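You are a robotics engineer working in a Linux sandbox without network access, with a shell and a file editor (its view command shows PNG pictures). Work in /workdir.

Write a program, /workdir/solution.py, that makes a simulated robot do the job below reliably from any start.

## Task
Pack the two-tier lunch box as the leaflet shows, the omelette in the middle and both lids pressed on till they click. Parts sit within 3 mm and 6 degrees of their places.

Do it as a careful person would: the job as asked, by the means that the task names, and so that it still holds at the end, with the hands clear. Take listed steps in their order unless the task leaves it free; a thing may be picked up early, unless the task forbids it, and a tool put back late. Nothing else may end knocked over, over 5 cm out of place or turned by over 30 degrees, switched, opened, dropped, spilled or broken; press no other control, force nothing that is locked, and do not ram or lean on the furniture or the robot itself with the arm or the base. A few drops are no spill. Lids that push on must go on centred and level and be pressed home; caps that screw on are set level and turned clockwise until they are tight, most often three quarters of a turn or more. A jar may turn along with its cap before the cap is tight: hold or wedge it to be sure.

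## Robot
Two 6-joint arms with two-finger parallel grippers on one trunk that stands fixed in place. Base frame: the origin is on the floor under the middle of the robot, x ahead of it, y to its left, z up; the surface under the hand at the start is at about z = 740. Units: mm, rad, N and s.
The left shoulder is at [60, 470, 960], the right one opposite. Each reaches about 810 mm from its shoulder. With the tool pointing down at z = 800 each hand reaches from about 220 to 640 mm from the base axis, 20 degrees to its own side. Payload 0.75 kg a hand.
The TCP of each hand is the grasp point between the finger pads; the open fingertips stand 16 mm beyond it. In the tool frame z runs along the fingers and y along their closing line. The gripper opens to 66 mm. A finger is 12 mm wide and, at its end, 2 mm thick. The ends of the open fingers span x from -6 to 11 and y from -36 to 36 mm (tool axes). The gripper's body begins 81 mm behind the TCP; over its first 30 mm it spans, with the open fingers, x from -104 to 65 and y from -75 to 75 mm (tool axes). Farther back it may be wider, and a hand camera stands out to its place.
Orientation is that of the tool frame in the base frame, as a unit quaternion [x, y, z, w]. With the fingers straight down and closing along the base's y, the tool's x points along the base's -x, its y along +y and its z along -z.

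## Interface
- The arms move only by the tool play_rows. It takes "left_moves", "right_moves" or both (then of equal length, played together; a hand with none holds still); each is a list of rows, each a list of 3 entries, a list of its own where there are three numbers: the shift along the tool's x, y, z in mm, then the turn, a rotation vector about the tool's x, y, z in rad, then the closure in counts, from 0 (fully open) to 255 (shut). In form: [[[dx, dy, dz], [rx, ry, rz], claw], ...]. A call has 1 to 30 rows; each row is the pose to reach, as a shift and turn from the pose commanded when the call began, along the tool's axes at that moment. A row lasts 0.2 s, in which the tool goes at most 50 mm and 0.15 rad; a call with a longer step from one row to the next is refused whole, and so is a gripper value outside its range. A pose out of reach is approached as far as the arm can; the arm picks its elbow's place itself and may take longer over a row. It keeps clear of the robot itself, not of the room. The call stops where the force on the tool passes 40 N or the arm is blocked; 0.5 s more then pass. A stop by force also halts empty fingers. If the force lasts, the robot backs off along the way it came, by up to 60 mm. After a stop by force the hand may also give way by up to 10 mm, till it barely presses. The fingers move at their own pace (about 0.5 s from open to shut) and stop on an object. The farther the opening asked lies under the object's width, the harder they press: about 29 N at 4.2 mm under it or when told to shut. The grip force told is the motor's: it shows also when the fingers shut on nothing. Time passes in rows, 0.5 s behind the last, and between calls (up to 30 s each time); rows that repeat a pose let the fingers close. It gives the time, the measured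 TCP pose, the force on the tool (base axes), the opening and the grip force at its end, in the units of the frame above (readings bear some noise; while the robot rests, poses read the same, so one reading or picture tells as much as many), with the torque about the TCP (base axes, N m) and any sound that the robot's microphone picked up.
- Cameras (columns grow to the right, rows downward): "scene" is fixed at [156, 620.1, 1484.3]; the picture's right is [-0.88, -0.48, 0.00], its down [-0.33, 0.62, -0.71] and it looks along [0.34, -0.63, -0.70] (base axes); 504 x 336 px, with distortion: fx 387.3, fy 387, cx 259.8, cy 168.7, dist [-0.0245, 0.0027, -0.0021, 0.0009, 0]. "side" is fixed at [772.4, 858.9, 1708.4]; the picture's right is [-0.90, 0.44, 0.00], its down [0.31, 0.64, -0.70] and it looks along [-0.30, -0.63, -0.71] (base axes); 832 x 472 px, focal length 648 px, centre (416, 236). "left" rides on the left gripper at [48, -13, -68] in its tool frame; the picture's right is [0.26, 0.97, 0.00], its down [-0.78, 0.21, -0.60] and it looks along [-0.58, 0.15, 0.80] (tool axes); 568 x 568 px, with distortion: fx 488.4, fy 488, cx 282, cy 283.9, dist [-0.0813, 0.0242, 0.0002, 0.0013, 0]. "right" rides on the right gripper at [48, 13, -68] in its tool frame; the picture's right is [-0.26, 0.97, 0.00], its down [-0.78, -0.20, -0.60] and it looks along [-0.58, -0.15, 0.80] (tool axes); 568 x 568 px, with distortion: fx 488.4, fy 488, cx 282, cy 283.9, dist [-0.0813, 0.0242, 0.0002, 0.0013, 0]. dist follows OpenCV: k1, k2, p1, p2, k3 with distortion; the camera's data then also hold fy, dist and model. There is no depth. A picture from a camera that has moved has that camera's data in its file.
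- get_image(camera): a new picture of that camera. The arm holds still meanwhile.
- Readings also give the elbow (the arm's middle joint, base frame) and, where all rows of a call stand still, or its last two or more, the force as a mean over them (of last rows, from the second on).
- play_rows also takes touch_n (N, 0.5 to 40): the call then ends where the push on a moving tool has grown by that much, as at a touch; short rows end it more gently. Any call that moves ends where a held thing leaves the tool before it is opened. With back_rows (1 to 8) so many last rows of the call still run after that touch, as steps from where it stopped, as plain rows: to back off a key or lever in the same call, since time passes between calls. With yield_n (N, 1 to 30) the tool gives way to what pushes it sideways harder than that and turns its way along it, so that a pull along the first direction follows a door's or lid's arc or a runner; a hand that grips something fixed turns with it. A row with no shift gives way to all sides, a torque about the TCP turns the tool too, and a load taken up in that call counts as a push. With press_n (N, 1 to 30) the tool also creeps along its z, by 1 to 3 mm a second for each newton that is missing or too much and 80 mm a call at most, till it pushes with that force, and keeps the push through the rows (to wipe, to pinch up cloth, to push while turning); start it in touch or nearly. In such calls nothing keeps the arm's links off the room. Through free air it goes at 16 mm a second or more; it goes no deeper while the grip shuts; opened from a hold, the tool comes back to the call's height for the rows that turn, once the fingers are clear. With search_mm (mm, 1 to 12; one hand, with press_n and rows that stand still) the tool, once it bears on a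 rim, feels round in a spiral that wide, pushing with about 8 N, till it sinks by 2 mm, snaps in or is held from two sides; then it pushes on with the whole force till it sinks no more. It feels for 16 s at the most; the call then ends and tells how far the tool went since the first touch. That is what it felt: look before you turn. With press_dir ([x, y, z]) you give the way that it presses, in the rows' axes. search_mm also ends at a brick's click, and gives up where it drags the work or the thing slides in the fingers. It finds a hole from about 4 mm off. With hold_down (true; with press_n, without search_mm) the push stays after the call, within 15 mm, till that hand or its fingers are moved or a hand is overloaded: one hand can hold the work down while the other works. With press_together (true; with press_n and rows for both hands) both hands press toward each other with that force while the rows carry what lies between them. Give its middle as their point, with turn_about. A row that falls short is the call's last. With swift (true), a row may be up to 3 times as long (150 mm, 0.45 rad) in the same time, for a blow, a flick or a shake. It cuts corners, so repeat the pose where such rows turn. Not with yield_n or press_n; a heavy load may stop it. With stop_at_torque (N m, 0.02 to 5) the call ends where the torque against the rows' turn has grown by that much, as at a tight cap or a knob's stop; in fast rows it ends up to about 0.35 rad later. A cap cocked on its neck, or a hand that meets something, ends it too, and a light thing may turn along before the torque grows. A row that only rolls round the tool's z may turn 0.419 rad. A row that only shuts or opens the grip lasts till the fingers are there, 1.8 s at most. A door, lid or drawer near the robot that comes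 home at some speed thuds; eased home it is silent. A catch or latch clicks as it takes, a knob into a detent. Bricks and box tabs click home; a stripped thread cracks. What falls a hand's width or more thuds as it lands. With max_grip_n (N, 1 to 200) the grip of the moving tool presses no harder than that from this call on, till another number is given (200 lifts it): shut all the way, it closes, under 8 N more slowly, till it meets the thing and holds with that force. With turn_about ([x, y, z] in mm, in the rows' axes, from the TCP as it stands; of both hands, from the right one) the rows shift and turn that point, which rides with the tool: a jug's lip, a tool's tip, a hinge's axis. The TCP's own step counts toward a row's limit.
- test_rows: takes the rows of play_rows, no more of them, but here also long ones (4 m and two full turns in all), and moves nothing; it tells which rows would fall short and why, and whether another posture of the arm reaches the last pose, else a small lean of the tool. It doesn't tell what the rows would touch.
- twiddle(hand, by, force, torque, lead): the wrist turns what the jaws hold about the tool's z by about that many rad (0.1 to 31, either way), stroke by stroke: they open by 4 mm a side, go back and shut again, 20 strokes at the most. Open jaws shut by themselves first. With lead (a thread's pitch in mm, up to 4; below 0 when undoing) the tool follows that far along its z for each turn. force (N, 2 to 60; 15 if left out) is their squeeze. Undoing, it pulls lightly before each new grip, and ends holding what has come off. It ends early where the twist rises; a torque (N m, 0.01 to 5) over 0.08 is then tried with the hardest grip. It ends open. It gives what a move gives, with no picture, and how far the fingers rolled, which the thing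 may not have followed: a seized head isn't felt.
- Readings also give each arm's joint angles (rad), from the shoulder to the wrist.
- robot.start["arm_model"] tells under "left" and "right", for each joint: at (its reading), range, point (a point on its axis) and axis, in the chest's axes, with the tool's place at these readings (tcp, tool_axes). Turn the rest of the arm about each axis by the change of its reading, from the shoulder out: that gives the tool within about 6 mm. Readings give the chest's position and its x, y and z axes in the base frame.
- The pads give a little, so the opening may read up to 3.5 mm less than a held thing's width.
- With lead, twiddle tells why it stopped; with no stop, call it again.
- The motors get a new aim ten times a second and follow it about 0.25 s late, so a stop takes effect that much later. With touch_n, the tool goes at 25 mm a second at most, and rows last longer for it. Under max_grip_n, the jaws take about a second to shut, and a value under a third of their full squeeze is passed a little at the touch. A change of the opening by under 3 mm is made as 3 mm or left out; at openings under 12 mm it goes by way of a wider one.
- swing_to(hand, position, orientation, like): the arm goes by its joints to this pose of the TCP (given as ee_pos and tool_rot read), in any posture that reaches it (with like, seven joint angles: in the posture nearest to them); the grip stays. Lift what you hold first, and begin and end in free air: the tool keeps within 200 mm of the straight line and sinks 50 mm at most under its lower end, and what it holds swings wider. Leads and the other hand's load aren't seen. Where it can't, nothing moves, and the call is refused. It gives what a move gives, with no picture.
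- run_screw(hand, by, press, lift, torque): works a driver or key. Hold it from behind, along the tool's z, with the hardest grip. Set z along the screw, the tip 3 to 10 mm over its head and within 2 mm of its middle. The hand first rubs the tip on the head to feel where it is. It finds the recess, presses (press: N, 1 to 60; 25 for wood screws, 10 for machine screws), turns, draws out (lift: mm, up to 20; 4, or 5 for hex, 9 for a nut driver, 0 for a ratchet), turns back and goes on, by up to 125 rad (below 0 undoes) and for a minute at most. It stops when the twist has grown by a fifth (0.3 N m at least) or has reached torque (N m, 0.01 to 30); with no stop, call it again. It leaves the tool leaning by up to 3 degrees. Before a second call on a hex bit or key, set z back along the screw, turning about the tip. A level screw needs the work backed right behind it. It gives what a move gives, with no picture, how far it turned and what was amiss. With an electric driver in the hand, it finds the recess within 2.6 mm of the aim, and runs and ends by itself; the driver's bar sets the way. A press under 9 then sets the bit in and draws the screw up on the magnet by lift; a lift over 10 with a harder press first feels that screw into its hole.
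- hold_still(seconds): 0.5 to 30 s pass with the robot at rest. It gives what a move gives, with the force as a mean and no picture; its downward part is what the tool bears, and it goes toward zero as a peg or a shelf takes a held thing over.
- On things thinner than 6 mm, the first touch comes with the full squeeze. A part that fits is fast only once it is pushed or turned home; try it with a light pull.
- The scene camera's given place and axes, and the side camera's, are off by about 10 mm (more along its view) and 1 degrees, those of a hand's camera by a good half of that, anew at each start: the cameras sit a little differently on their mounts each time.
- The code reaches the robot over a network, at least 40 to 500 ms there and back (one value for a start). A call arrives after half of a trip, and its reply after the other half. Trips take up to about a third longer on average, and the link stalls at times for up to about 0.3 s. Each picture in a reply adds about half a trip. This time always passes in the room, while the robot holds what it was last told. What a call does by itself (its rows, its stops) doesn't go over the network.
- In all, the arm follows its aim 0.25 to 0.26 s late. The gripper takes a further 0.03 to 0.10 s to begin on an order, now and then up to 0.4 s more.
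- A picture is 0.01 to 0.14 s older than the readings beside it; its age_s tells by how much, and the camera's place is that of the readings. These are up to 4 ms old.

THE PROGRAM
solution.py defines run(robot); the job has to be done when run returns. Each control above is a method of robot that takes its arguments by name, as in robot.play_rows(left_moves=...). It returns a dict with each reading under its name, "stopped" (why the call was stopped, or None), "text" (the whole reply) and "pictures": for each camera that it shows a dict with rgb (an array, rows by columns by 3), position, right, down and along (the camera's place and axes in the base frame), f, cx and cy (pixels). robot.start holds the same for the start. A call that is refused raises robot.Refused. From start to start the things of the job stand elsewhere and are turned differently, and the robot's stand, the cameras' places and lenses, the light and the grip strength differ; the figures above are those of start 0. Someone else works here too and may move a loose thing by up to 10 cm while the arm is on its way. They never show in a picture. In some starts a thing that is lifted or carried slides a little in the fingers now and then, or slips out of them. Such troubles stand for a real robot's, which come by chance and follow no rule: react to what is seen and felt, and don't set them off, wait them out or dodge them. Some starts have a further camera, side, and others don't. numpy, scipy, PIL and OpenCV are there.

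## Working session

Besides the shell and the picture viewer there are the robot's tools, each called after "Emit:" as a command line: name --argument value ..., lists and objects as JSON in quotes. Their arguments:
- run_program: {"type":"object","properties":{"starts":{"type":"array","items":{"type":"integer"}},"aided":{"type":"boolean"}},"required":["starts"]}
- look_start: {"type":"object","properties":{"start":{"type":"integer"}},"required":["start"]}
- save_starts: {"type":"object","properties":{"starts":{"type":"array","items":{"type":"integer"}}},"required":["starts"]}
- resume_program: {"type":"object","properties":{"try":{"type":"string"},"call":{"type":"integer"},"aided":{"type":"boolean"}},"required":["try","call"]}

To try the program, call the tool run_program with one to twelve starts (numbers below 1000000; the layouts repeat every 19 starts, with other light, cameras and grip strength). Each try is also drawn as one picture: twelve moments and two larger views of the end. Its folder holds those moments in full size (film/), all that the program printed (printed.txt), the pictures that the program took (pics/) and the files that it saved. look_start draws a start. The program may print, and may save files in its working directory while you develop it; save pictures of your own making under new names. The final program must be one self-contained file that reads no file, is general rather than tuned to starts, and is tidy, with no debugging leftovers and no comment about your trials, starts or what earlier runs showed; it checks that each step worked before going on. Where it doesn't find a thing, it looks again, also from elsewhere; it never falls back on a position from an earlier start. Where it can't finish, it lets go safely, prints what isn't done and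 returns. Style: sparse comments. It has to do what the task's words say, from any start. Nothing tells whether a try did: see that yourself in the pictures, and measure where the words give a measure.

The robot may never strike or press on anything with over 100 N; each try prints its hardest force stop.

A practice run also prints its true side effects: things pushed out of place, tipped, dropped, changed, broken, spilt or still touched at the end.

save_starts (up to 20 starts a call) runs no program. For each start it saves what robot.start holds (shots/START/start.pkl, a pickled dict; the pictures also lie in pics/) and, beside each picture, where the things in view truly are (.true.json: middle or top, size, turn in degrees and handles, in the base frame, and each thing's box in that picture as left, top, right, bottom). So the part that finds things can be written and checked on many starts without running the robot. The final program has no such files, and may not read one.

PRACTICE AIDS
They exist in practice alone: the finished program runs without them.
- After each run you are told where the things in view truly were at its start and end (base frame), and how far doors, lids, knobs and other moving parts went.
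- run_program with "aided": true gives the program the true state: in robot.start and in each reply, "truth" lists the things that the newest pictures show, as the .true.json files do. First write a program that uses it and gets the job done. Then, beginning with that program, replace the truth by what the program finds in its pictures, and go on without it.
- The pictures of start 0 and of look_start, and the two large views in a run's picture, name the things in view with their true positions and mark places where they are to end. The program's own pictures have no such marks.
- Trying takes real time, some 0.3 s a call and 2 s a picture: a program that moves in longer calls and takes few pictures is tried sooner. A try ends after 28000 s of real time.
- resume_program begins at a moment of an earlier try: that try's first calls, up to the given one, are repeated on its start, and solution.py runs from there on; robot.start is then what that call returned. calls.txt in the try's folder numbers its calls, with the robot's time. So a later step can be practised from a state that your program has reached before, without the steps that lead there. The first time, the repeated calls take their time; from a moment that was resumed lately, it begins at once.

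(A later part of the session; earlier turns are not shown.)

Emit:
run_program --starts '[2,3,4,5,6,7,8,9]' --aided true

```text
start 2: the program ran to its end; ended at 1124 s after 590 calls; force stops 0; side effects: none; picture: runs/016_start2/film.png
truly, at the start (base frame, mm): rice tier middle [552.0, -133.0, 761.0], turned -48.0 degrees; upper tier middle [562.0, 240.0, 756.0], turned 101.0 degrees; divider middle [410.0, 165.0, 770.0], turned -151.0 degrees; divider middle [430.0, 128.0, 770.0], turned -151.0 degrees; bean cup middle [689.0, -284.0, 761.0], turned 158.0 degrees; omelette cup middle [526.0, 19.0, 761.0], turned -8.0 degrees; tomato cup middle [403.0, -109.0, 761.0], turned 24.0 degrees; inner lid middle [621.0, 100.0, 749.0], turned 178.0 degrees; lunch box lid middle [471.0, -272.0, 754.0], turned 3.0 degrees; divider rack middle [420.0, 147.0, 751.0], turned -61.0 degrees; brass flame ring middle [515.0, -680.0, 747.0], turned 90.0 degrees
truly, at the end (base frame, mm): rice tier middle [384.0, -8.0, 761.0], turned 89.0 degrees; upper tier middle [384.0, -8.0, 803.0], turned 89.0 degrees; divider middle [384.0, -35.0, 812.0], turned 179.0 degrees; divider middle [385.0, 20.0, 812.0], turned 179.0 degrees; bean cup middle [384.0, -63.0, 812.0], turned -91.0 degrees; omelette cup middle [385.0, -8.0, 812.0], turned 180.0 degrees; tomato cup middle [386.0, 47.0, 812.0], turned 89.0 degrees; inner lid middle [384.0, -8.0, 786.0], turned -91.0 degrees; lunch box lid middle [385.0, -7.0, 828.0], turned 89.0 degrees; filter spout middle [475.0, 378.0, 811.0], turned -90.0 degrees; cartridge stopper middle [475.0, 465.0, 771.0], turned 90.0 degrees; spout stand middle [475.0, 425.0, 753.0], turned -90.0 degrees; divider rack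 middle [421.0, 147.0, 751.0], turned -61.0 degrees; filter housing middle [650.0, 425.0, 805.0], turned 90.0 degrees
Trouble: dropped on purpose.
Trouble: dropped on purpose.
Trouble: dropped on purpose.
Trouble: the right arm: stopped in row 4 (right hand): the held thing left the tool; the commanded pose is now the measured one.
The lunch box is packed.

start 3: the program ran to its end; ended at 904 s after 450 calls; force stops 0; side effects: none; picture: runs/016_start3/film.png
truly, at the start (base frame, mm): rice tier middle [519.0, -28.0, 761.0], turned -16.0 degrees; upper tier middle [601.0, 251.0, 756.0], turned 112.0 degrees; divider middle [438.0, 216.0, 770.0], turned -173.0 degrees; divider middle [443.0, 175.0, 770.0], turned -173.0 degrees; bean cup middle [465.0, -288.0, 761.0], turned -50.0 degrees; omelette cup middle [362.0, 19.0, 761.0], turned 135.0 degrees; tomato cup middle [381.0, -109.0, 761.0], turned 158.0 degrees; inner lid middle [531.0, 103.0, 749.0], turned 179.0 degrees; lunch box lid middle [606.0, -249.0, 754.0], turned -64.0 degrees; divider rack middle [441.0, 196.0, 751.0], turned -83.0 degrees; filter spout middle [425.0, 378.0, 811.0], turned -90.0 degrees; spout stand middle [425.0, 425.0, 753.0], turned -90.0 degrees
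truly, at the end (base frame, mm): rice tier middle [359.0, 39.0, 761.0], turned 93.0 degrees; upper tier middle [359.0, 39.0, 802.0], turned 93.0 degrees; divider middle [358.0, 66.0, 811.0], turned -177.0 degrees; divider middle [360.0, 12.0, 811.0], turned -177.0 degrees; bean cup middle [365.0, -216.0, 762.0], turned 90.0 degrees; omelette cup middle [466.0, -176.0, 761.0], turned 113.0 degrees; tomato cup middle [381.0, -109.0, 761.0], turned 158.0 degrees; inner lid middle [359.0, 39.0, 785.0], turned 92.0 degrees; lunch box lid middle [606.0, -249.0, 754.0], turned -64.0 degrees; filter spout middle [425.0, 378.0, 811.0], turned -90.0 degrees; cartridge stopper middle [425.0, 465.0, 771.0], turned 90.0 degrees; spout stand middle [425.0, 425.0, 753.0], turned -90.0 degrees; divider rack middle [443.0, 193.0, 751.0], turned -82.0 degrees; filter housing middle [600.0, 425.0, 805.0], turned 90.0 degrees; water filter base middle [554.0, 610.0, 769.0], turned -90.0 degrees
Trouble: dropped on purpose.
Trouble: dropped on purpose.
Trouble: dropped on purpose.
Trouble: the fingers met something at the bean.
Trouble: the fingers met something at the bean.
Trouble: the fingers met something at the bean.
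Trouble: the fingers met something at the bean.
Trouble: the fingers met something at the bean.
Trouble: the fingers met something at the bean.
Trouble: the fingers met something at the bean.
Trouble: the fingers met something at the bean.
Not packed: bean, omelette, tomato, lid.

start 4: the program ran to its end; ended at 2042 s after 957 calls; force stops 0; side effects: none; picture: runs/016_start4/film.png
truly, at the start (base frame, mm): rice tier middle [513.0, -52.0, 761.0], turned 79.0 degrees; upper tier middle [625.0, 291.0, 756.0], turned -2.0 degrees; divider middle [436.0, 205.0, 770.0], turned 157.0 degrees; divider middle [419.0, 167.0, 770.0], turned 157.0 degrees; bean cup middle [361.0, 76.0, 761.0], turned 138.0 degrees; omelette cup middle [386.0, -174.0, 761.0], turned 155.0 degrees; tomato cup middle [346.0, -277.0, 761.0], turned -78.0 degrees; inner lid middle [606.0, 142.0, 749.0], turned 171.0 degrees; lunch box lid middle [637.0, -101.0, 754.0], turned -86.0 degrees; divider rack middle [428.0, 186.0, 751.0], turned -113.0 degrees; filter spout middle [425.0, 378.0, 811.0], turned -90.0 degrees; spout stand middle [425.0, 425.0, 753.0], turned -90.0 degrees
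truly, at the end (base frame, mm): rice tier middle [354.0, 2.0, 761.0], turned 90.0 degrees; upper tier middle [355.0, 2.0, 802.0], turned -90.0 degrees; divider middle [355.0, 29.0, 811.0], turned 180.0 degrees; divider middle [355.0, -25.0, 811.0], turned 180.0 degrees; bean cup middle [355.0, -52.0, 811.0], turned -90.0 degrees; omelette cup middle [355.0, 2.0, 811.0], turned 0.0 degrees; tomato cup middle [354.0, 56.0, 811.0], turned 0.0 degrees; inner lid middle [354.0, 2.0, 785.0], turned 90.0 degrees; lunch box lid middle [355.0, 2.0, 825.0], turned -91.0 degrees; filter spout middle [425.0, 378.0, 811.0], turned -90.0 degrees; cartridge stopper middle [425.0, 465.0, 771.0], turned 90.0 degrees; spout stand middle [425.0, 425.0, 753.0], turned -90.0 degrees; divider rack middle [427.0, 186.0, 751.0], turned -113.0 degrees; filter housing middle [600.0, 425.0, 805.0], turned 90.0 degrees; water filter base middle [554.0, 610.0, 769.0], turned -90.0 degrees
Trouble: dropped on purpose.
Trouble: the right arm: stopped in row 10 (right hand): the held thing left the tool; the commanded pose is now the measured one.
Trouble: the right arm: stopped in row 1 (right hand): the held thing left the tool; the commanded pose is now the measured one.
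Trouble: the left hand doesn't get to its place.
Trouble: dropped on purpose.
Trouble: the fingers met something at the inner.
Trouble: dropped on purpose.
Trouble: the left arm: a pose is out of reach.
Trouble: dropped on purpose.
The lunch box is packed.

start 5: the program ran to its end; ended at 1728 s after 825 calls; force stops 0; side effects: none; picture: runs/016_start5/film.png
truly, at the start (base frame, mm): rice tier middle [504.0, 16.0, 761.0], turned 93.0 degrees; upper tier middle [600.0, 374.0, 756.0], turned -97.0 degrees; divider middle [508.0, 261.0, 770.0], turned 151.0 degrees; divider middle [487.0, 224.0, 770.0], turned 151.0 degrees; bean cup middle [415.0, 26.0, 761.0], turned 171.0 degrees; omelette cup middle [381.0, 110.0, 761.0], turned 35.0 degrees; tomato cup middle [333.0, -27.0, 761.0], turned -3.0 degrees; inner lid middle [613.0, 174.0, 749.0], turned 96.0 degrees; lunch box lid middle [631.0, -100.0, 754.0], turned -72.0 degrees; divider rack middle [497.0, 243.0, 751.0], turned -119.0 degrees; filter spout middle [425.0, 528.0, 811.0], turned -90.0 degrees
truly, at the end (base frame, mm): rice tier middle [363.0, 1.0, 761.0], turned 90.0 degrees; upper tier middle [363.0, 1.0, 802.0], turned -90.0 degrees; divider middle [363.0, -26.0, 811.0], turned 180.0 degrees; divider middle [363.0, 28.0, 811.0], turned 180.0 degrees; bean cup middle [364.0, 54.0, 811.0], turned -90.0 degrees; omelette cup middle [363.0, 1.0, 811.0], turned -90.0 degrees; tomato cup middle [363.0, -51.0, 811.0], turned 0.0 degrees; inner lid middle [363.0, 1.0, 785.0], turned 90.0 degrees; lunch box lid middle [363.0, 1.0, 825.0], turned -90.0 degrees; filter spout middle [425.0, 528.0, 811.0], turned -90.0 degrees; divider rack middle [498.0, 248.0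, 751.0], turned -121.0 degrees; brass flame ring middle [465.0, -530.0, 747.0], turned 90.0 degrees; spout stand middle [425.0, 575.0, 753.0], turned -90.0 degrees; cartridge stopper middle [425.0, 615.0, 771.0], turned 90.0 degrees; burner head middle [465.0, -625.0, 755.0], turned 90.0 degrees; filter housing middle [600.0, 575.0, 805.0], turned 90.0 degrees
Trouble: dropped on purpose.
Trouble: the bean isn't where it was.
Trouble: dropped on purpose.
Trouble: dropped on purpose.
Trouble: dropped on purpose.
Trouble: dropped on purpose.
The lunch box is packed.

start 6: the program ran to its end; ended at 1067 s after 562 calls; force stops 0; side effects: none; picture: runs/016_start6/film.png
truly, at the start (base frame, mm): rice tier middle [583.0, -23.0, 761.0], turned -14.0 degrees; upper tier middle [533.0, 316.0, 756.0], turned 172.0 degrees; divider middle [317.0, 169.0, 770.0], turned -177.0 degrees; divider middle [319.0, 127.0, 770.0], turned -177.0 degrees; bean cup middle [300.0, -103.0, 761.0], turned -160.0 degrees; omelette cup middle [399.0, -30.0, 761.0], turned 22.0 degrees; tomato cup middle [607.0, -138.0, 761.0], turned -109.0 degrees; inner lid middle [530.0, 185.0, 749.0], turned -158.0 degrees; lunch box lid middle [520.0, -262.0, 754.0], turned 83.0 degrees; divider rack middle [318.0, 148.0, 751.0], turned -87.0 degrees
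truly, at the end (base frame, mm): rice tier middle [364.0, -1.0, 761.0], turned 1.0 degrees; upper tier middle [364.0, -1.0, 802.0], turned -179.0 degrees; divider middle [338.0, -2.0, 811.0], turned 91.0 degrees; divider middle [392.0, -1.0, 811.0], turned 91.0 degrees; bean cup middle [419.0, 0.0, 811.0], turned -179.0 degrees; omelette cup middle [364.0, -2.0, 811.0], turned 1.0 degrees; tomato cup middle [311.0, -3.0, 811.0], turned -88.0 degrees; inner lid middle [364.0, -1.0, 785.0], turned -179.0 degrees; lunch box lid middle [364.0, -2.0, 826.0], turned 1.0 degrees; filter spout middle [375.0, 428.0, 811.0], turned -90.0 degrees; spout stand middle [375.0, 475.0, 753.0], turned -90.0 degrees; cartridge stopper middle [375.0, 515.0, 771.0], turned 90.0 degrees; divider rack middle [320.0, 148.0, 751.0], turned -87.0 degrees; filter housing middle [550.0, 475.0, 805.0], turned 90.0 degrees; brass flame ring middle [415.0, -630.0, 747.0], turned 90.0 degrees; water filter base middle [504.0, 660.0, 769.0], turned -90.0 degrees
Trouble: dropped on purpose.
Trouble: dropped on purpose.
Trouble: dropped on purpose.
Trouble: the tomato isn't where it was.
Trouble: dropped on purpose.
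The lunch box is packed.

start 7: the program ran to its end; ended at 995 s after 508 calls; force stops 0; side effects: none; picture: runs/016_start7/film.png
truly, at the start (base frame, mm): rice tier middle [500.0, 80.0, 761.0], turned 170.0 degrees; upper tier middle [571.0, 411.0, 756.0], turned -165.0 degrees; divider middle [306.0, 279.0, 770.0], turned 169.0 degrees; divider middle [298.0, 237.0, 770.0], turned 169.0 degrees; bean cup middle [403.0, -71.0, 761.0], turned 37.0 degrees; omelette cup middle [303.0, 95.0, 761.0], turned -167.0 degrees; tomato cup middle [511.0, -21.0, 761.0], turned -115.0 degrees; inner lid middle [488.0, 193.0, 749.0], turned -179.0 degrees; lunch box lid middle [475.0, -228.0, 754.0], turned -60.0 degrees; divider rack middle [302.0, 258.0, 751.0], turned -101.0 degrees; filter spout middle [375.0, 478.0, 811.0], turned -90.0 degrees
truly, at the end (base frame, mm): rice tier middle [363.0, 4.0, 761.0], turned 45.0 degrees; upper tier middle [363.0, 4.0, 802.0], turned 45.0 degrees; divider middle [344.0, -15.0, 811.0], turned 135.0 degrees; divider middle [382.0, 23.0, 811.0], turned 135.0 degrees; bean cup middle [402.0, 43.0, 811.0], turned -44.0 degrees; omelette cup middle [363.0, 6.0, 825.0], turned 135.0 degrees; tomato cup middle [511.0, -21.0, 761.0], turned -115.0 degrees; inner lid middle [363.0, 4.0, 785.0], turned 45.0 degrees; lunch box lid middle [475.0, -228.0, 754.0], turned -60.0 degrees; filter spout middle [375.0, 478.0, 811.0], turned -90.0 degrees; divider rack middle [302.0, 257.0, 751.0], turned -100.0 degrees; spout stand middle [375.0, 525.0, 753.0], turned -90.0 degrees; cartridge stopper middle [375.0, 565.0, 771.0], turned 90.0 degrees; filter housing middle [550.0, 525.0, 805.0], turned 90.0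 degrees; brass flame ring middle [415.0, -580.0, 747.0], turned 90.0 degrees; burner head middle [415.0, -675.0, 755.0], turned 90.0 degrees
Trouble: dropped on purpose.
Trouble: dropped on purpose.
Trouble: the bean doesn't go in.
Trouble: dropped on purpose.
Trouble: the omelette can't be reached.
Trouble: the omelette can't be reached.
Trouble: the omelette can't be reached.
Trouble: the omelette can't be reached.
Trouble: the omelette can't be reached.
Trouble: the omelette can't be reached.
Trouble: the omelette can't be reached.
Trouble: the omelette can't be reached.
Not packed: omelette, tomato, lid.

start 8: the program ran to its end; ended at 1436 s after 534 calls; force stops 0; side effects: none; picture: runs/016_start8/film.png
truly, at the start (base frame, mm): rice tier middle [505.0, -30.0, 761.0], turned 175.0 degrees; upper tier middle [423.0, 361.0, 756.0], turned -66.0 degrees; divider middle [385.0, 206.0, 770.0], turned 179.0 degrees; divider middle [384.0, 164.0, 770.0], turned 179.0 degrees; bean cup middle [305.0, -58.0, 761.0], turned 6.0 degrees; omelette cup middle [611.0, 69.0, 761.0], turned 142.0 degrees; tomato cup middle [366.0, 80.0, 761.0], turned 158.0 degrees; inner lid middle [499.0, 142.0, 749.0], turned 110.0 degrees; lunch box lid middle [499.0, -178.0, 754.0], turned -62.0 degrees; divider rack middle [385.0, 185.0, 751.0], turned -91.0 degrees; brass flame ring middle [415.0, -530.0, 747.0], turned 90.0 degrees
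truly, at the end (base frame, mm): rice tier middle [363.0, 34.0, 761.0], turned -180.0 degrees; upper tier middle [363.0, 34.0, 802.0], turned -179.0 degrees; divider middle [336.0, 34.0, 811.0], turned 91.0 degrees; divider middle [390.0, 34.0, 811.0], turned 91.0 degrees; bean cup middle [338.0, -27.0, 762.0], turned -66.0 degrees; omelette cup middle [611.0, 69.0, 761.0], turned 142.0 degrees; tomato cup middle [383.0, -59.0, 761.0], turned 111.0 degrees; inner lid middle [363.0, 34.0, 785.0], turned -180.0 degrees; lunch box lid middle [499.0, -178.0, 754.0], turned -62.0 degrees; filter spout middle [375.0, 528.0, 811.0], turned -90.0 degrees; divider rack middle [386.0, 181.0, 751.0], turned -91.0 degrees; brass flame ring middle [415.0, -530.0, 747.0], turned 90.0 degrees; spout stand middle [375.0, 575.0, 753.0], turned -90.0 degrees; cartridge stopper middle [375.0, 615.0, 771.0], turned 90.0 degrees; filter housing middle [550.0, 575.0, 805.0], turned 90.0 degrees; burner head middle [415.0, -625.0, 755.0], turned 90.0 degrees
Trouble: dropped on purpose.
Trouble: dropped on purpose.
Trouble: dropped on purpose.
Trouble: dropped on purpose.
Trouble: the bean isn't where it was.
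Trouble: the bean isn't where it was.
Trouble: the bean isn't where it was.
Trouble: the bean isn't where it was.
Trouble: the bean isn't where it was.
Trouble: the bean isn't where it was.
Trouble: the bean isn't where it was.
Trouble: the bean isn't where it was.
Not packed: bean, omelette, tomato, lid.

start 9: the program ran to its end; ended at 673 s after 234 calls; force stops 0; side effects: none; picture: runs/016_start9/film.png
truly, at the start (base frame, mm): rice tier middle [556.0, 82.0, 761.0], turned 13.0 degrees; upper tier middle [557.0, 358.0, 756.0], turned -165.0 degrees; divider middle [334.0, 248.0, 770.0], turned -152.0 degrees; divider middle [354.0, 211.0, 770.0], turned -152.0 degrees; bean cup middle [494.0, -69.0, 761.0], turned -81.0 degrees; omelette cup middle [508.0, -212.0, 761.0], turned 81.0 degrees; tomato cup middle [353.0, -170.0, 761.0], turned 14.0 degrees; inner lid middle [346.0, 104.0, 749.0], turned 0.0 degrees; lunch box lid middle [425.0, -219.0, 754.0], turned -90.0 degrees; divider rack middle [344.0, 230.0, 751.0], turned -62.0 degrees; filter spout middle [375.0, 428.0, 811.0], turned -90.0 degrees
truly, at the end (base frame, mm): rice tier middle [364.0, -10.0, 761.0], turned 15.0 degrees; upper tier middle [557.0, 358.0, 756.0], turned -165.0 degrees; divider middle [334.0, 248.0, 770.0], turned -152.0 degrees; divider middle [354.0, 211.0, 770.0], turned -152.0 degrees; bean cup middle [494.0, -69.0, 761.0], turned -81.0 degrees; omelette cup middle [508.0, -212.0, 761.0], turned 81.0 degrees; tomato cup middle [353.0, -170.0, 761.0], turned 14.0 degrees; inner lid middle [354.0, 96.0, 749.0], turned 13.0 degrees; lunch box lid middle [425.0, -219.0, 754.0], turned -90.0 degrees; filter spout middle [375.0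, 428.0, 811.0], turned -90.0 degrees; divider rack middle [344.0, 230.0, 751.0], turned -62.0 degrees; spout stand middle [375.0, 475.0, 753.0], turned -90.0 degrees; cartridge stopper middle [375.0, 515.0, 771.0], turned 90.0 degrees; filter housing middle [550.0, 475.0, 805.0], turned 90.0 degrees; water filter base middle [504.0, 660.0, 769.0], turned -90.0 degrees
Trouble: dropped on purpose.
Trouble: the inner isn't where it was.
Trouble: the inner isn't where it was.
Trouble: the inner isn't where it was.
Trouble: the inner isn't where it was.
Trouble: the inner isn't where it was.
Trouble: the inner isn't where it was.
Trouble: the inner isn't where it was.
Trouble: the inner isn't where it was.
Not packed: inner, upper, divider1, divider2, bean, omelette, tomato, lid.
```

```bash
cd /workdir; ls; wc -l src/*.py; cat mk.sh; cat evc.sh
```

```text
__pycache__
an1.py
an2.py
an3.py
an4.py
an5.py
bundle.py
calls.py
camfit.pkl
camfit.py
camfit.txt
camfit0.pkl
cmd.py
crop.py
desync.py
dev.py
dims.pkl
drops.py
edge.pkl
edit.py
ekf.pkl
ev.sh
evc.sh
ff3.py
finger.pkl
fingerfit.py
fingerfit2.py
kinfit.py
kinfit2.py
kinfit3.py
layouts.py
mk.sh
mont.py
old
ov0.py
pics
replay.py
runs
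shots
solution.py
spot_19.pkl
spot_24.pkl
src
start0
summ.py
t_cnt.py
t_col.py
t_edge.py
t_edge2.py
t_ekf.py
t_find.py
t_grain.py
t_hunt.py
t_in.py
t_lie.py
t_lie2.py
t_mount.py
t_plan.py
t_plan2.py
t_ribs.py
t_ring.py
t_show.py
t_spot.py
t_spot2.py
t_top.py
t_wall.py
v
zoom.py
  194 src/arm.py
  119 src/belief.py
   19 src/chaos.py
   45 src/dbg.py
   40 src/exp1.py
   23 src/exp2.py
   13 src/exp3.py
   74 src/exp4.py
   23 src/exp5.py
   12 src/exp6.py
   11 src/exp7.py
   25 src/exph.py
  433 src/job.py
  101 src/kin.py
  112 src/parts.py
  158 src/plan.py
   97 src/spot.py
  255 src/vis.py
  167 src/world.py
 1921 total
cd /workdir; cat src/kin.py src/vis.py src/parts.py src/spot.py src/belief.py src/arm.py src/world.py src/plan.py src/job.py "$@" > solution.py; python -m py_compile solution.py
for r in "$@"; do echo "== $r"; grep -E "CHAOS|TROUBLE|aside|tow |hunt|Error" runs/$r/log.txt | awk -F'[][]' '$2>22' | python -c "
import sys,re
best=None; out=[]
for l in sys.stdin:
    l=re.sub(r' +',' ',l.strip().replace('[ ','['))
    if ' hunt ' in l:
        sc=float(l.split()[6])
        if best is None or sc>best[0]: best=(sc,l)
        continue
    if best: out.append(re.sub(r'(\d{2,})\.\d*',r'\1',best[1])); best=None
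    if 'on purpose' in l: continue
    if 'CHAOS' in l or 'aside' in l or 'tow' in l: l=' '.join(l.split()[:3])
    out.append(l.replace('the commanded pose is now the measured one','')[:90])
print('; '.join(out))
"; done
```

```bash
cd /workdir; cat src/job.py
```

```text
Seat = namedtuple("Seat", "parent height entry clear play")
SEATS = {"inner": Seat("rice", 36, 6, 6, 2.8), "upper": Seat("inner", 10, 8, 8, 2.8), "divider": Seat("upper", 4, 28, 28, 2.8),
         "lid": Seat("upper", 25, 7, 24, 2.8), **{cup: Seat("upper", 4, 28, 41, 2.4) for cup in CUPS}}
POCKET_SEAT = Seat("rack", RACK_FLOOR, 12, 12, 6)
LID_FACES = {"inner": 10, "lid": 28}
STEPS = (("inner", 0), ("upper", 0), ("divider1", SLOT), ("divider2", -SLOT),
         ("bean", 2 * SLOT), ("omelette", 0), ("tomato", -2 * SLOT), ("lid", 0))
ALOFT = pose([360, 0, TABLE + 150])
SURVEY = ((380, 280, 0.35), (570, 320, -0.1), (560, 90, 0.6), (360, 60, 0.9))


class Packer(World):
    def __init__(self, robot):
        super().__init__(robot)
        self.seated, self.heard = set(), 0

    def clicks(self):
        return sum(arm.clicks for arm in self.arms)

    def floor(self, arm):
        """The height that the hand and its load keep on the way, to pass over all else."""
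        top = max([T[2, 3] + b.size[2] for b, T in self.scene().items() if b.mover() is not arm.held] + [TABLE + 51])
        return top + (22 if arm.held else 50)

    def park(self, arm):
        T = pose([420 if arm.held else 300, -340 * SIGN[arm.side], 990], down(0.3 * SIGN[arm.side]))
        if np.linalg.norm(arm.at()[:3, 3] - T[:3, 3]) > 40:
            arm.travel(T, self.floor(arm))

    def aim(self, arm, point, yaw, pitch, away):
        """A hand pose from which the camera looks at a point; it leans as far as the reach demands."""
        turns = [down(yaw * SIGN[arm.side], lean) for lean in np.arange(pitch, 0.55, 0.05)]
        poses = [pose(point - R @ (arm.mount[:3, 2] * away + arm.mount[:3, 3]), R) for R in turns]
        return arm.above(min(poses, key=lambda T: max(arm.span(T), 590)), self.floor(arm) - 15)

    def scan(self, arm, point, yaw, away, roots):
        self.park(arm.mate)
        arm.claw = 0.0
        arm.travel(self.aim(arm, np.array([*point[:2], TABLE]), yaw, -0.25, away), TABLE + 160)
        shot = arm.shoot()
        for root in roots:
            if not root.askew() and (root.doubts < 2 or self.riders(root)):
                self.locate(arm, shot, root)
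        self.table.add(shot, arm.camera())
        debug_look(self, arm, shot, {}, ())  #D
        return View(shot, arm.camera(), self.blockers(arm, None, self.scene()))

    def roots(self):
        return [b for b in self.things.values() if b.parent is None]

    def missing(self):
        return [b for b in self.roots() if not b.known()]

    def survey(self, turn, roots):
        return [self.scan(arm, [x, -SIGN[arm.side] * y], yaw + turn, 400, roots())
                for arm, (x, y, yaw) in itertools.product(self.arms, SURVEY) if roots() and not arm.held]

    def seek(self, root):
        """Looks round a thing's last place, also for neighbours that it may have shoved."""
        place, views = root.at()[:3, 3], []
        near = [b for b in self.roots() if np.linalg.norm(b.at()[:3, 3] - place) < 250]
        for other in near:
            other.merit = min(other.merit, 0.5)
        for arm in sorted(self.arms, key=lambda a: np.linalg.norm(a.shoulder - place)):
            outward = np.arctan2(*(place - arm.shoulder)[1::-1]) * SIGN[arm.side]
            for swing, ahead in ((-0.3, 40), (0.5, -20), (-1.0, 80)):
                if not root.known() and not arm.held:
                    views.append(self.scan(arm, place + [ahead, 0, 0], outward + swing, 360, near))
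        self.hunt(root, views, 250)

    def find(self):
        """Looks for what is missing: round its last place, then all over the table."""
        for root in self.missing():
            if root.at()[0, 3] > 150:
                self.seek(root)
        views = self.survey(0.5, self.missing) + self.survey(-0.4, self.missing)
        for root in self.missing():
            self.hunt(root, views, np.inf)
        if self.missing():
            raise Trouble("can't find the " + ", ".join(b.name for b in self.missing()))

    def lose(self, body):
        body.mover().forget()
        body.mover().doubts += 1
        raise Trouble(f"the {body.name} isn't where it was")

    def expect(self, arm, body):
        if not self.look(arm, body)[0]:
            self.lose(body)

    def watch(self, arm, point, busy):
        """Brings the idle hand to where it sees a point from the side, clear of the other hand at the pose busy."""
        taken = np.vstack([apply(raised(busy, h), hand_points(66)) for h in range(0, 250, 40)])[::3]
        for away in range(300, 460, 15):
            T = self.aim(arm, point, 1.4, 0.28, away)
            if np.linalg.norm(apply(T, hand_points(66))[::3, None] - taken, axis=2).min() > 55:
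                break
        arm.claw = 0.0
        arm.travel(T, self.floor(arm))

    def approach(self, arm, body, grasp, opening):
        """Brings the hand to just over a thing, looking at it on the way."""
        planned = body.at()
        back, depth = (-grasp[:3, 2], 31) if body.tips else (UP, body.size[2] - apply(grasp, TIP)[2])
        over = lambda h: body.at() @ pose(back * (depth + h)) @ grasp
        self.park(arm.mate)
        arm.claw = claw_for(opening)
        arm.travel(over(70), self.floor(arm))
        for height, pace in ((14, 10), (7, 6)):
            self.expect(arm, body)
            if np.abs(misfit(body, planned)).max() > 20:
                raise Trouble(f"the {body.name} has been moved")
            arm.line(over(height), pace)
        arm.settle(over(7), sideways=1.2, height=2.5)

    def pick(self, arm, body, grasp):
        hold = HOLDS[body.kind]
        self.approach(arm, body, grasp, hold.opening)
        arm.line(body.at() @ grasp, 6)
        state(arm, 'down', body.at() @ grasp)  #D
        if arm.tip()[2] > apply(body.at() @ grasp, TIP)[2] + 7:
            raise Trouble(f"the fingers met something at the {body.name}")
        arm.settle(body.at() @ grasp, sideways=1.2, height=1.0, tries=4)
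        arm.grip(0, max_grip_n=hold.force)
        state(arm, 'gripped', body.at() @ grasp)  #D
        if abs(arm.opening - hold.width + 0.5) > min(hold.width / 2, 3):
            arm.grip(hold.opening)
            self.lose(body)
        self.take(arm, body)
        arm.line(raised(arm.at(), 22), 8, STILL)
        self.check_hold(arm)

    def take(self, arm, body):
        """From now on the thing rides with the hand, squared up and centred by the jaws."""
        if body.parent is None or body.parent.kind == "rack":
            body.home = body.parent, body.local()
        inside = pose(-TIP) @ inv(arm.at()) @ body.at()
        across = inside[:3, np.abs(inside[1, :3]).argmax()]
        inside = pose(TIP, rotmat(np.cross(across * np.sign(across[1]), [0, 1, 0]))) @ inside
        inside[1, 3] = 0
        self.nudge(body.mover())
        body.put(arm, inside, spread(1.2, 0.5, 1.2, 1.2, 2.5, 1), spread(2, 0.3, 3, 0.7, 4, 0.7), inv(inside) @ pose(TIP))
        arm.held, body.merit, body.doubts = body, 1.0, 0
        self.seated.discard(body)

    def nudge(self, body):
        if body.parent is None:
            self.belief.loosen(body.index, planar(1, 0.7))

    def check_hold(self, arm):
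        """Whether the hand's camera shows what it holds; None where it is hidden."""
        body = arm.held
        if arm.opening < 0.3 * HOLDS[body.kind].width:
            raise Trouble(f"the {body.name} has slipped out")
        self.belief.loosen(body.index, body.slack * 0.1)
        seen, = self.look(arm, body)
        if seen is False:
            self.belief.loosen(body.index, body.slack)
        log('   in hand', fmt(body.local()), apply(inv(body.local()), TIP))  #D
        return seen

    def let_go(self, arm, parent):
        body, T = arm.held, arm.held.at()
        arm.grip(release(body))
        arm.held = None
        if parent:
            self.nudge(parent.mover())
            body.put(parent, inv(parent.at()) @ T, spread(1, 1, 1.5, 1.5, 1, 1))
        else:
            body.lay(T, 2, 2)
        arm.line(raised(arm.at(), body.size[2] + T[2, 3] - arm.tip()[2] + 12), 6, STILL)
        arm.line(raised(arm.at(), 60))

    def set_down(self, arm, goal):
        body = arm.held
        hand = lambda h: raised(goal, h) @ inv(body.local())
        arm.travel(hand(25), self.floor(arm))
        self.check_hold(arm) or self.check_hold(arm)
        arm.settle(hand(6), sideways=2, height=2)
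        arm.line(hand(-3), 4, STILL)
        log('   down', misfit(body, goal).round(1).tolist())  #D
        arm.ease()
        if bottom(body, body.at()) > bottom(body, goal) + 7:
            raise Trouble(f"something is in the way of the {body.name}")
        self.let_go(arm, None)
        if body.tips:
            body.forget()
            self.find()
        else:
            self.expect(arm, body)

    def inspect(self, arm, parent):
        """Both cameras look at the held thing and at what it goes into."""
        body, own = arm.held, self.check_hold(arm)
        there, seen = self.look(arm.mate, parent.mover(), body)
        if not there:
            self.lose(parent)
        if False in (own, seen) and True not in (own, seen):
            raise Trouble(f"the {body.name} can't be seen in the hand")

    def lower(self, arm, goal, entry):
        """Lowers what the hand holds step by step, till it is down or gets caught."""
        body = arm.held
        hand = lambda h: raised(goal, h) @ inv(body.local())
        behind = lambda h: misfit(body, goal)[:, 2].mean() > max(h, 0) + 3
        for height in np.linspace(entry - 5, -4, int(entry / 10) + 2):
            arm.line(hand(height), 4, STILL)
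            if behind(height):
                arm.line(hand(height), 4, STILL)
            state(arm, f'lower {height:.0f} {misfit(body, goal).round(1).tolist()}', hand(0))  #D
            if behind(height):
                break
            if body.kind in CUPS and 0 < height < 6:
                arm.settle(hand(3), sideways=0.8, height=2.5, tries=3)
        arm.ease()
        state(arm, 'eased', hand(0))  #D

    def insert(self, arm, parent, place, seat):
        """Lowers what the hand holds to a place in its parent's frame, and lets go once it sits there."""
        body, goal = arm.held, lambda: parent.at() @ place
        hand = lambda h: raised(goal(), h) @ inv(body.local())
        self.park(arm.mate)
        arm.travel(hand(seat.clear + 25), self.floor(arm))
        self.watch(arm.mate, apply(goal(), 10 * UP), hand(0))
        for attempt in range(4):
            self.inspect(arm, parent)
            log('   gaps', misfit(body, goal()).round(1).tolist())  #D
            if seat.clear > seat.entry:
                arm.settle(hand(seat.clear + 6), sideways=1.2, height=2.5)
            arm.line(hand(seat.entry + 8), 6)
            self.inspect(arm, parent)
            log('   gaps', misfit(body, goal()).round(1).tolist())  #D
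            arm.settle(hand(seat.entry + 3.5), apply(body.local(), corners(body)), 0.7, 1.8)
            self.lower(arm, goal(), seat.entry)
            self.nudge(parent.mover())
            self.inspect(arm, parent)
            log('   gaps end', attempt, misfit(body, goal()).round(1).tolist())  #D
            gaps = misfit(body, goal())
            if gaps[:, 2].max() < 3.5 and (body.kind not in CUPS or np.linalg.norm(gaps[:, :2].mean(0)) < 1.4 + 0.2 * attempt):
                self.let_go(arm, parent)
                return self.confirm(body, place, seat)
            arm.line(hand(seat.clear + 20), 8, STILL)
        raise Trouble(f"the {body.name} doesn't go in")

    def confirm(self, body, place, seat):
        """Checks with both cameras that a thing sits in its place."""
        seen = [self.look(arm, body, body.mover())[0] for arm in self.arms]
        gaps = misfit(body, body.parent.at() @ place)
        log('   placed', body.name, seen, fmt(inv(place) @ body.local()))  #D
        if not any(seen) or gaps[:, 2].max() > 3.8 or np.linalg.norm(gaps[:, :2].mean(0)) > seat.play:
            self.seated.discard(body)
            self.belief.loosen(body.index, spread(2, 2, 2, 3, 2, 2))
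            raise Trouble(f"the {body.name} doesn't sit right")
        if seat is not POCKET_SEAT:
            body.put(body.parent, place, spread(0.4, 0.4, 0.4, 0.2, 0.1, 0.2) if body.size[0] > 100 else spread(1.2, 0.8, 0.3, 1, 1, 1.5))

    def press(self, body):
        """Presses on a lid with shut fingers till it clicks."""
        arm = min(self.arms, key=lambda a: a.tip()[2] + np.linalg.norm(a.tip() - body.at()[:3, 3]))
        place = pose([0, 0, SEATS[body.kind].height], rz(np.pi * np.round(heading(body.local()) / np.pi)))
        yaw = heading(arm.at()) + np.pi
        for x in (0, 45, -45):
            if self.clicks() == self.heard:
                over = lambda h: pose(apply(body.at(), np.array([x, 0, LID_FACES[body.kind] + h])), down(yaw)) @ pose(-TIP)
                arm.travel(over(50), arm.lowest(over(50)))
                self.expect(arm, body)
                arm.grip(0, max_grip_n=200)
                arm.settle(over(6), sideways=1.2, height=2)
                arm.line(over(-2), 4, STILL)
                for force in range(5, 36, 5):
                    if self.clicks() == self.heard:
                        arm.line(over(-2), 4, -force * UP)
                        state(arm, f'press {force}', over(0))  #D
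                arm.line(over(0), 4, STILL)
                arm.line(over(50), 10, STILL)
                arm.grip(66)
                self.nudge(body.mover())
        self.belief.loosen(body.index, spread(0.5, 0.5, 1.5, 1, 0.7, 0.5))
        self.confirm(body, place, SEATS[body.kind])
        if self.clicks() == self.heard:
            raise Trouble(f"the {body.name} doesn't click")

    def tow(self, body, move):
        """Draws a thing over the table with the fingertips."""
        log('tow', body.name, move.arm.side, move.cost, fmt(move.grasp), fmt(body.at()), fmt(move.goal))  #D
        arm, push = move.arm, -5 * UP * smooth(body)
        self.approach(arm, body, move.grasp, TOW_OPENING)
        arm.line(raised(body.at() @ move.grasp, -2 * push.any()), 4, push)
        state(arm, 'tow', body.at() @ move.grasp)  #D
        arm.line(raised(move.goal @ move.grasp, -2 * push.any()), 6, push)
        state(arm, 'towed', move.goal @ move.grasp)  #D
        arm.line(raised(arm.at(), 30), 6, STILL)
        body.lay(move.goal, 10, 10)
        body.forget()
        self.find()

    def apart(self, body):
        """The scene without what rides on a thing."""
        return {b: T for b, T in self.scene().items() if b is body or b.mover() is not body}

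    def fetch(self, body, goal, lean=20):
        """Picks a thing up so that it can be set down at goal, by way of a nearer spot if need be."""
        for _ in range(5):
            scene, goals = self.apart(body), aims(body, body.at(), goal)
            move = route(picks(self.arms, body, scene, lean), body, goals, scene)
            if not move and self.put_aside(body, goal, {}):
                continue
            move = move or route(picks(self.arms, body, scene, 40), body, goals, scene)
            if move:
                log('fetch', body.name, move.arm.side, move.cost, fmt(move.grasp))  #D
                self.pick(move.arm, body, move.grasp)
                return move
            move = body.parent is None and tows(self.arms, body, scene, self.table.edges())
            self.tow(body, move) if move else self.clear_way(body)
        raise Trouble(f"no way to bring the {body.name}")

    def put_aside(self, body, goal, keep_free):
        move = stage(self.arms, body, goal, self.apart(body), self.table.edges(), keep_free)
        if move:
            log('aside', body.name, move.arm.side, move.cost, fmt(move.grasp), fmt(move.goal))  #D
            self.pick(move.arm, body, move.grasp)
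            self.set_down(move.arm, move.goal)
        return move

    def clear_way(self, body):
        """Puts aside the nearest neighbour that hems a thing in."""
        T = body.at()
        ahead = pose([*90 * unit(SHOULDERS[beyond(T, 0).argmin()] - T[:2, 3]), 0]) @ T
        scene = {b: P for b, P in self.apart(body).items() if b.parent is None and b is not body and b.kind not in FIXED + ("rice",)}
        gaps = room(body, np.array([T, ahead]), scene, self.table.edges()).min(0)
        for gap, other in sorted(zip(gaps, scene), key=lambda pair: pair[0]):
            if gap < 40 and self.put_aside(other, raised(self.things["rice"].at(), 50), {Body(Belief(), body.name): ahead}):
                return
        raise Trouble(f"the {body.name} can't be reached")

    def make_room(self):
        """Has the box stand free, where both hands can work on it."""
        rice, fixed = self.things["rice"], {b for b in self.things.values() if b.kind in FIXED}
        while True:
            scene = {b: T for b, T in self.scene().items() if b.parent is None}
            site, blockers = choose_site(rice, scene, fixed, self.table.edges(), 400 if self.seated else 60)
            log('site', self.table.edges(), site is not None and fmt(site), [b.name for b in blockers])  #D
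            spare = rice.at() if site is None else site
            stuck = [b for b in blockers if not self.put_aside(b, raised(spare, 50), {Body(Belief(), "rice"): spare})]
            if not stuck:
                break
            fixed.update(stuck)
        if site is not None:
            move = self.fetch(rice, site, 40)
            self.set_down(move.arm, move.goal)

    def tidy(self):
        """Stands whatever has fallen askew upright on the table again, the topmost first."""
        for _ in range(8):
            body = max((b for b in self.roots() if b.askew()), key=lambda b: b.at()[2, 3], default=None)
            if body is None:
                return
            if not body.perched():
                move = self.fetch(body, ALOFT)
                self.set_down(move.arm, move.goal)
            elif not self.put_aside(body, ALOFT, {}):
                self.clear_way(body)
        raise Trouble("something won't stand upright")

    def pack(self, body, x):
        seat = SEATS[body.kind]
        parent = self.things[seat.parent]
        if body not in self.seated:
            self.tidy()
            self.make_room()
            planned, self.heard = parent.at(), self.clicks()
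            move = self.fetch(body, planned @ pose([x, 0, seat.height]))
            self.insert(move.arm, parent, inv(planned) @ move.goal, seat)
            self.seated.add(body)
        if body.kind in LID_FACES:
            self.press(body)

    def recover(self):
        """Gets the hands clear and empty, and finds whatever has gone astray."""
        for arm in self.arms:
            body = arm.held
            arm.send([arm.command] * 3)
            if body and arm.opening < 0.3 * HOLDS[body.kind].width:
                body.lay(body.at(), 10, 10)
                body.forget()
                arm.held = None
            if arm.lowest(arm.at()) < self.floor(arm) - 30:
                arm.line(raised(arm.at(), 45), 8, STILL)
        self.find()
        for arm in self.arms:
            if arm.held:
                parent, place = arm.held.home
                self.park(arm.mate)
                self.insert(arm, parent, place, POCKET_SEAT) if parent else self.set_down(arm, place)

    def retire(self, arm):
        """Lets go of whatever the hand still holds, as low over its old place as it will go, and clears the table."""
        if arm.held:
            parent, place = arm.held.home
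            goal = parent.at() @ place if parent else place
            arm.travel(raised(goal, 35) @ inv(arm.held.local()), self.floor(arm))
            self.lower(arm, goal, 30)
            self.let_go(arm, None)
        self.park(arm)

    def persist(self, step, *args):
        for attempt in range(9):
            try:
                if attempt:
                    self.recover()
                step(*args)
                return True
            except Trouble as trouble:
                print(f"Trouble: {trouble}.")
                log('TROUBLE', trouble)  #D
        return False

    def work(self):
        """Packs the box and returns the parts that aren't in it."""
        left = list(STEPS)
        if self.persist(self.survey, 0.0, self.roots) and self.persist(self.find):
            while left and self.persist(self.pack, self.things[left[0][0]], left[0][1]):
                left.pop(0)
        for arm in self.arms:
            self.persist(self.retire, arm)
        return [name for name, _ in left]


def run(robot):
    left = Packer(robot).work()
    print("Not packed: " + ", ".join(left) + "." if left else "The lunch box is packed.")
```

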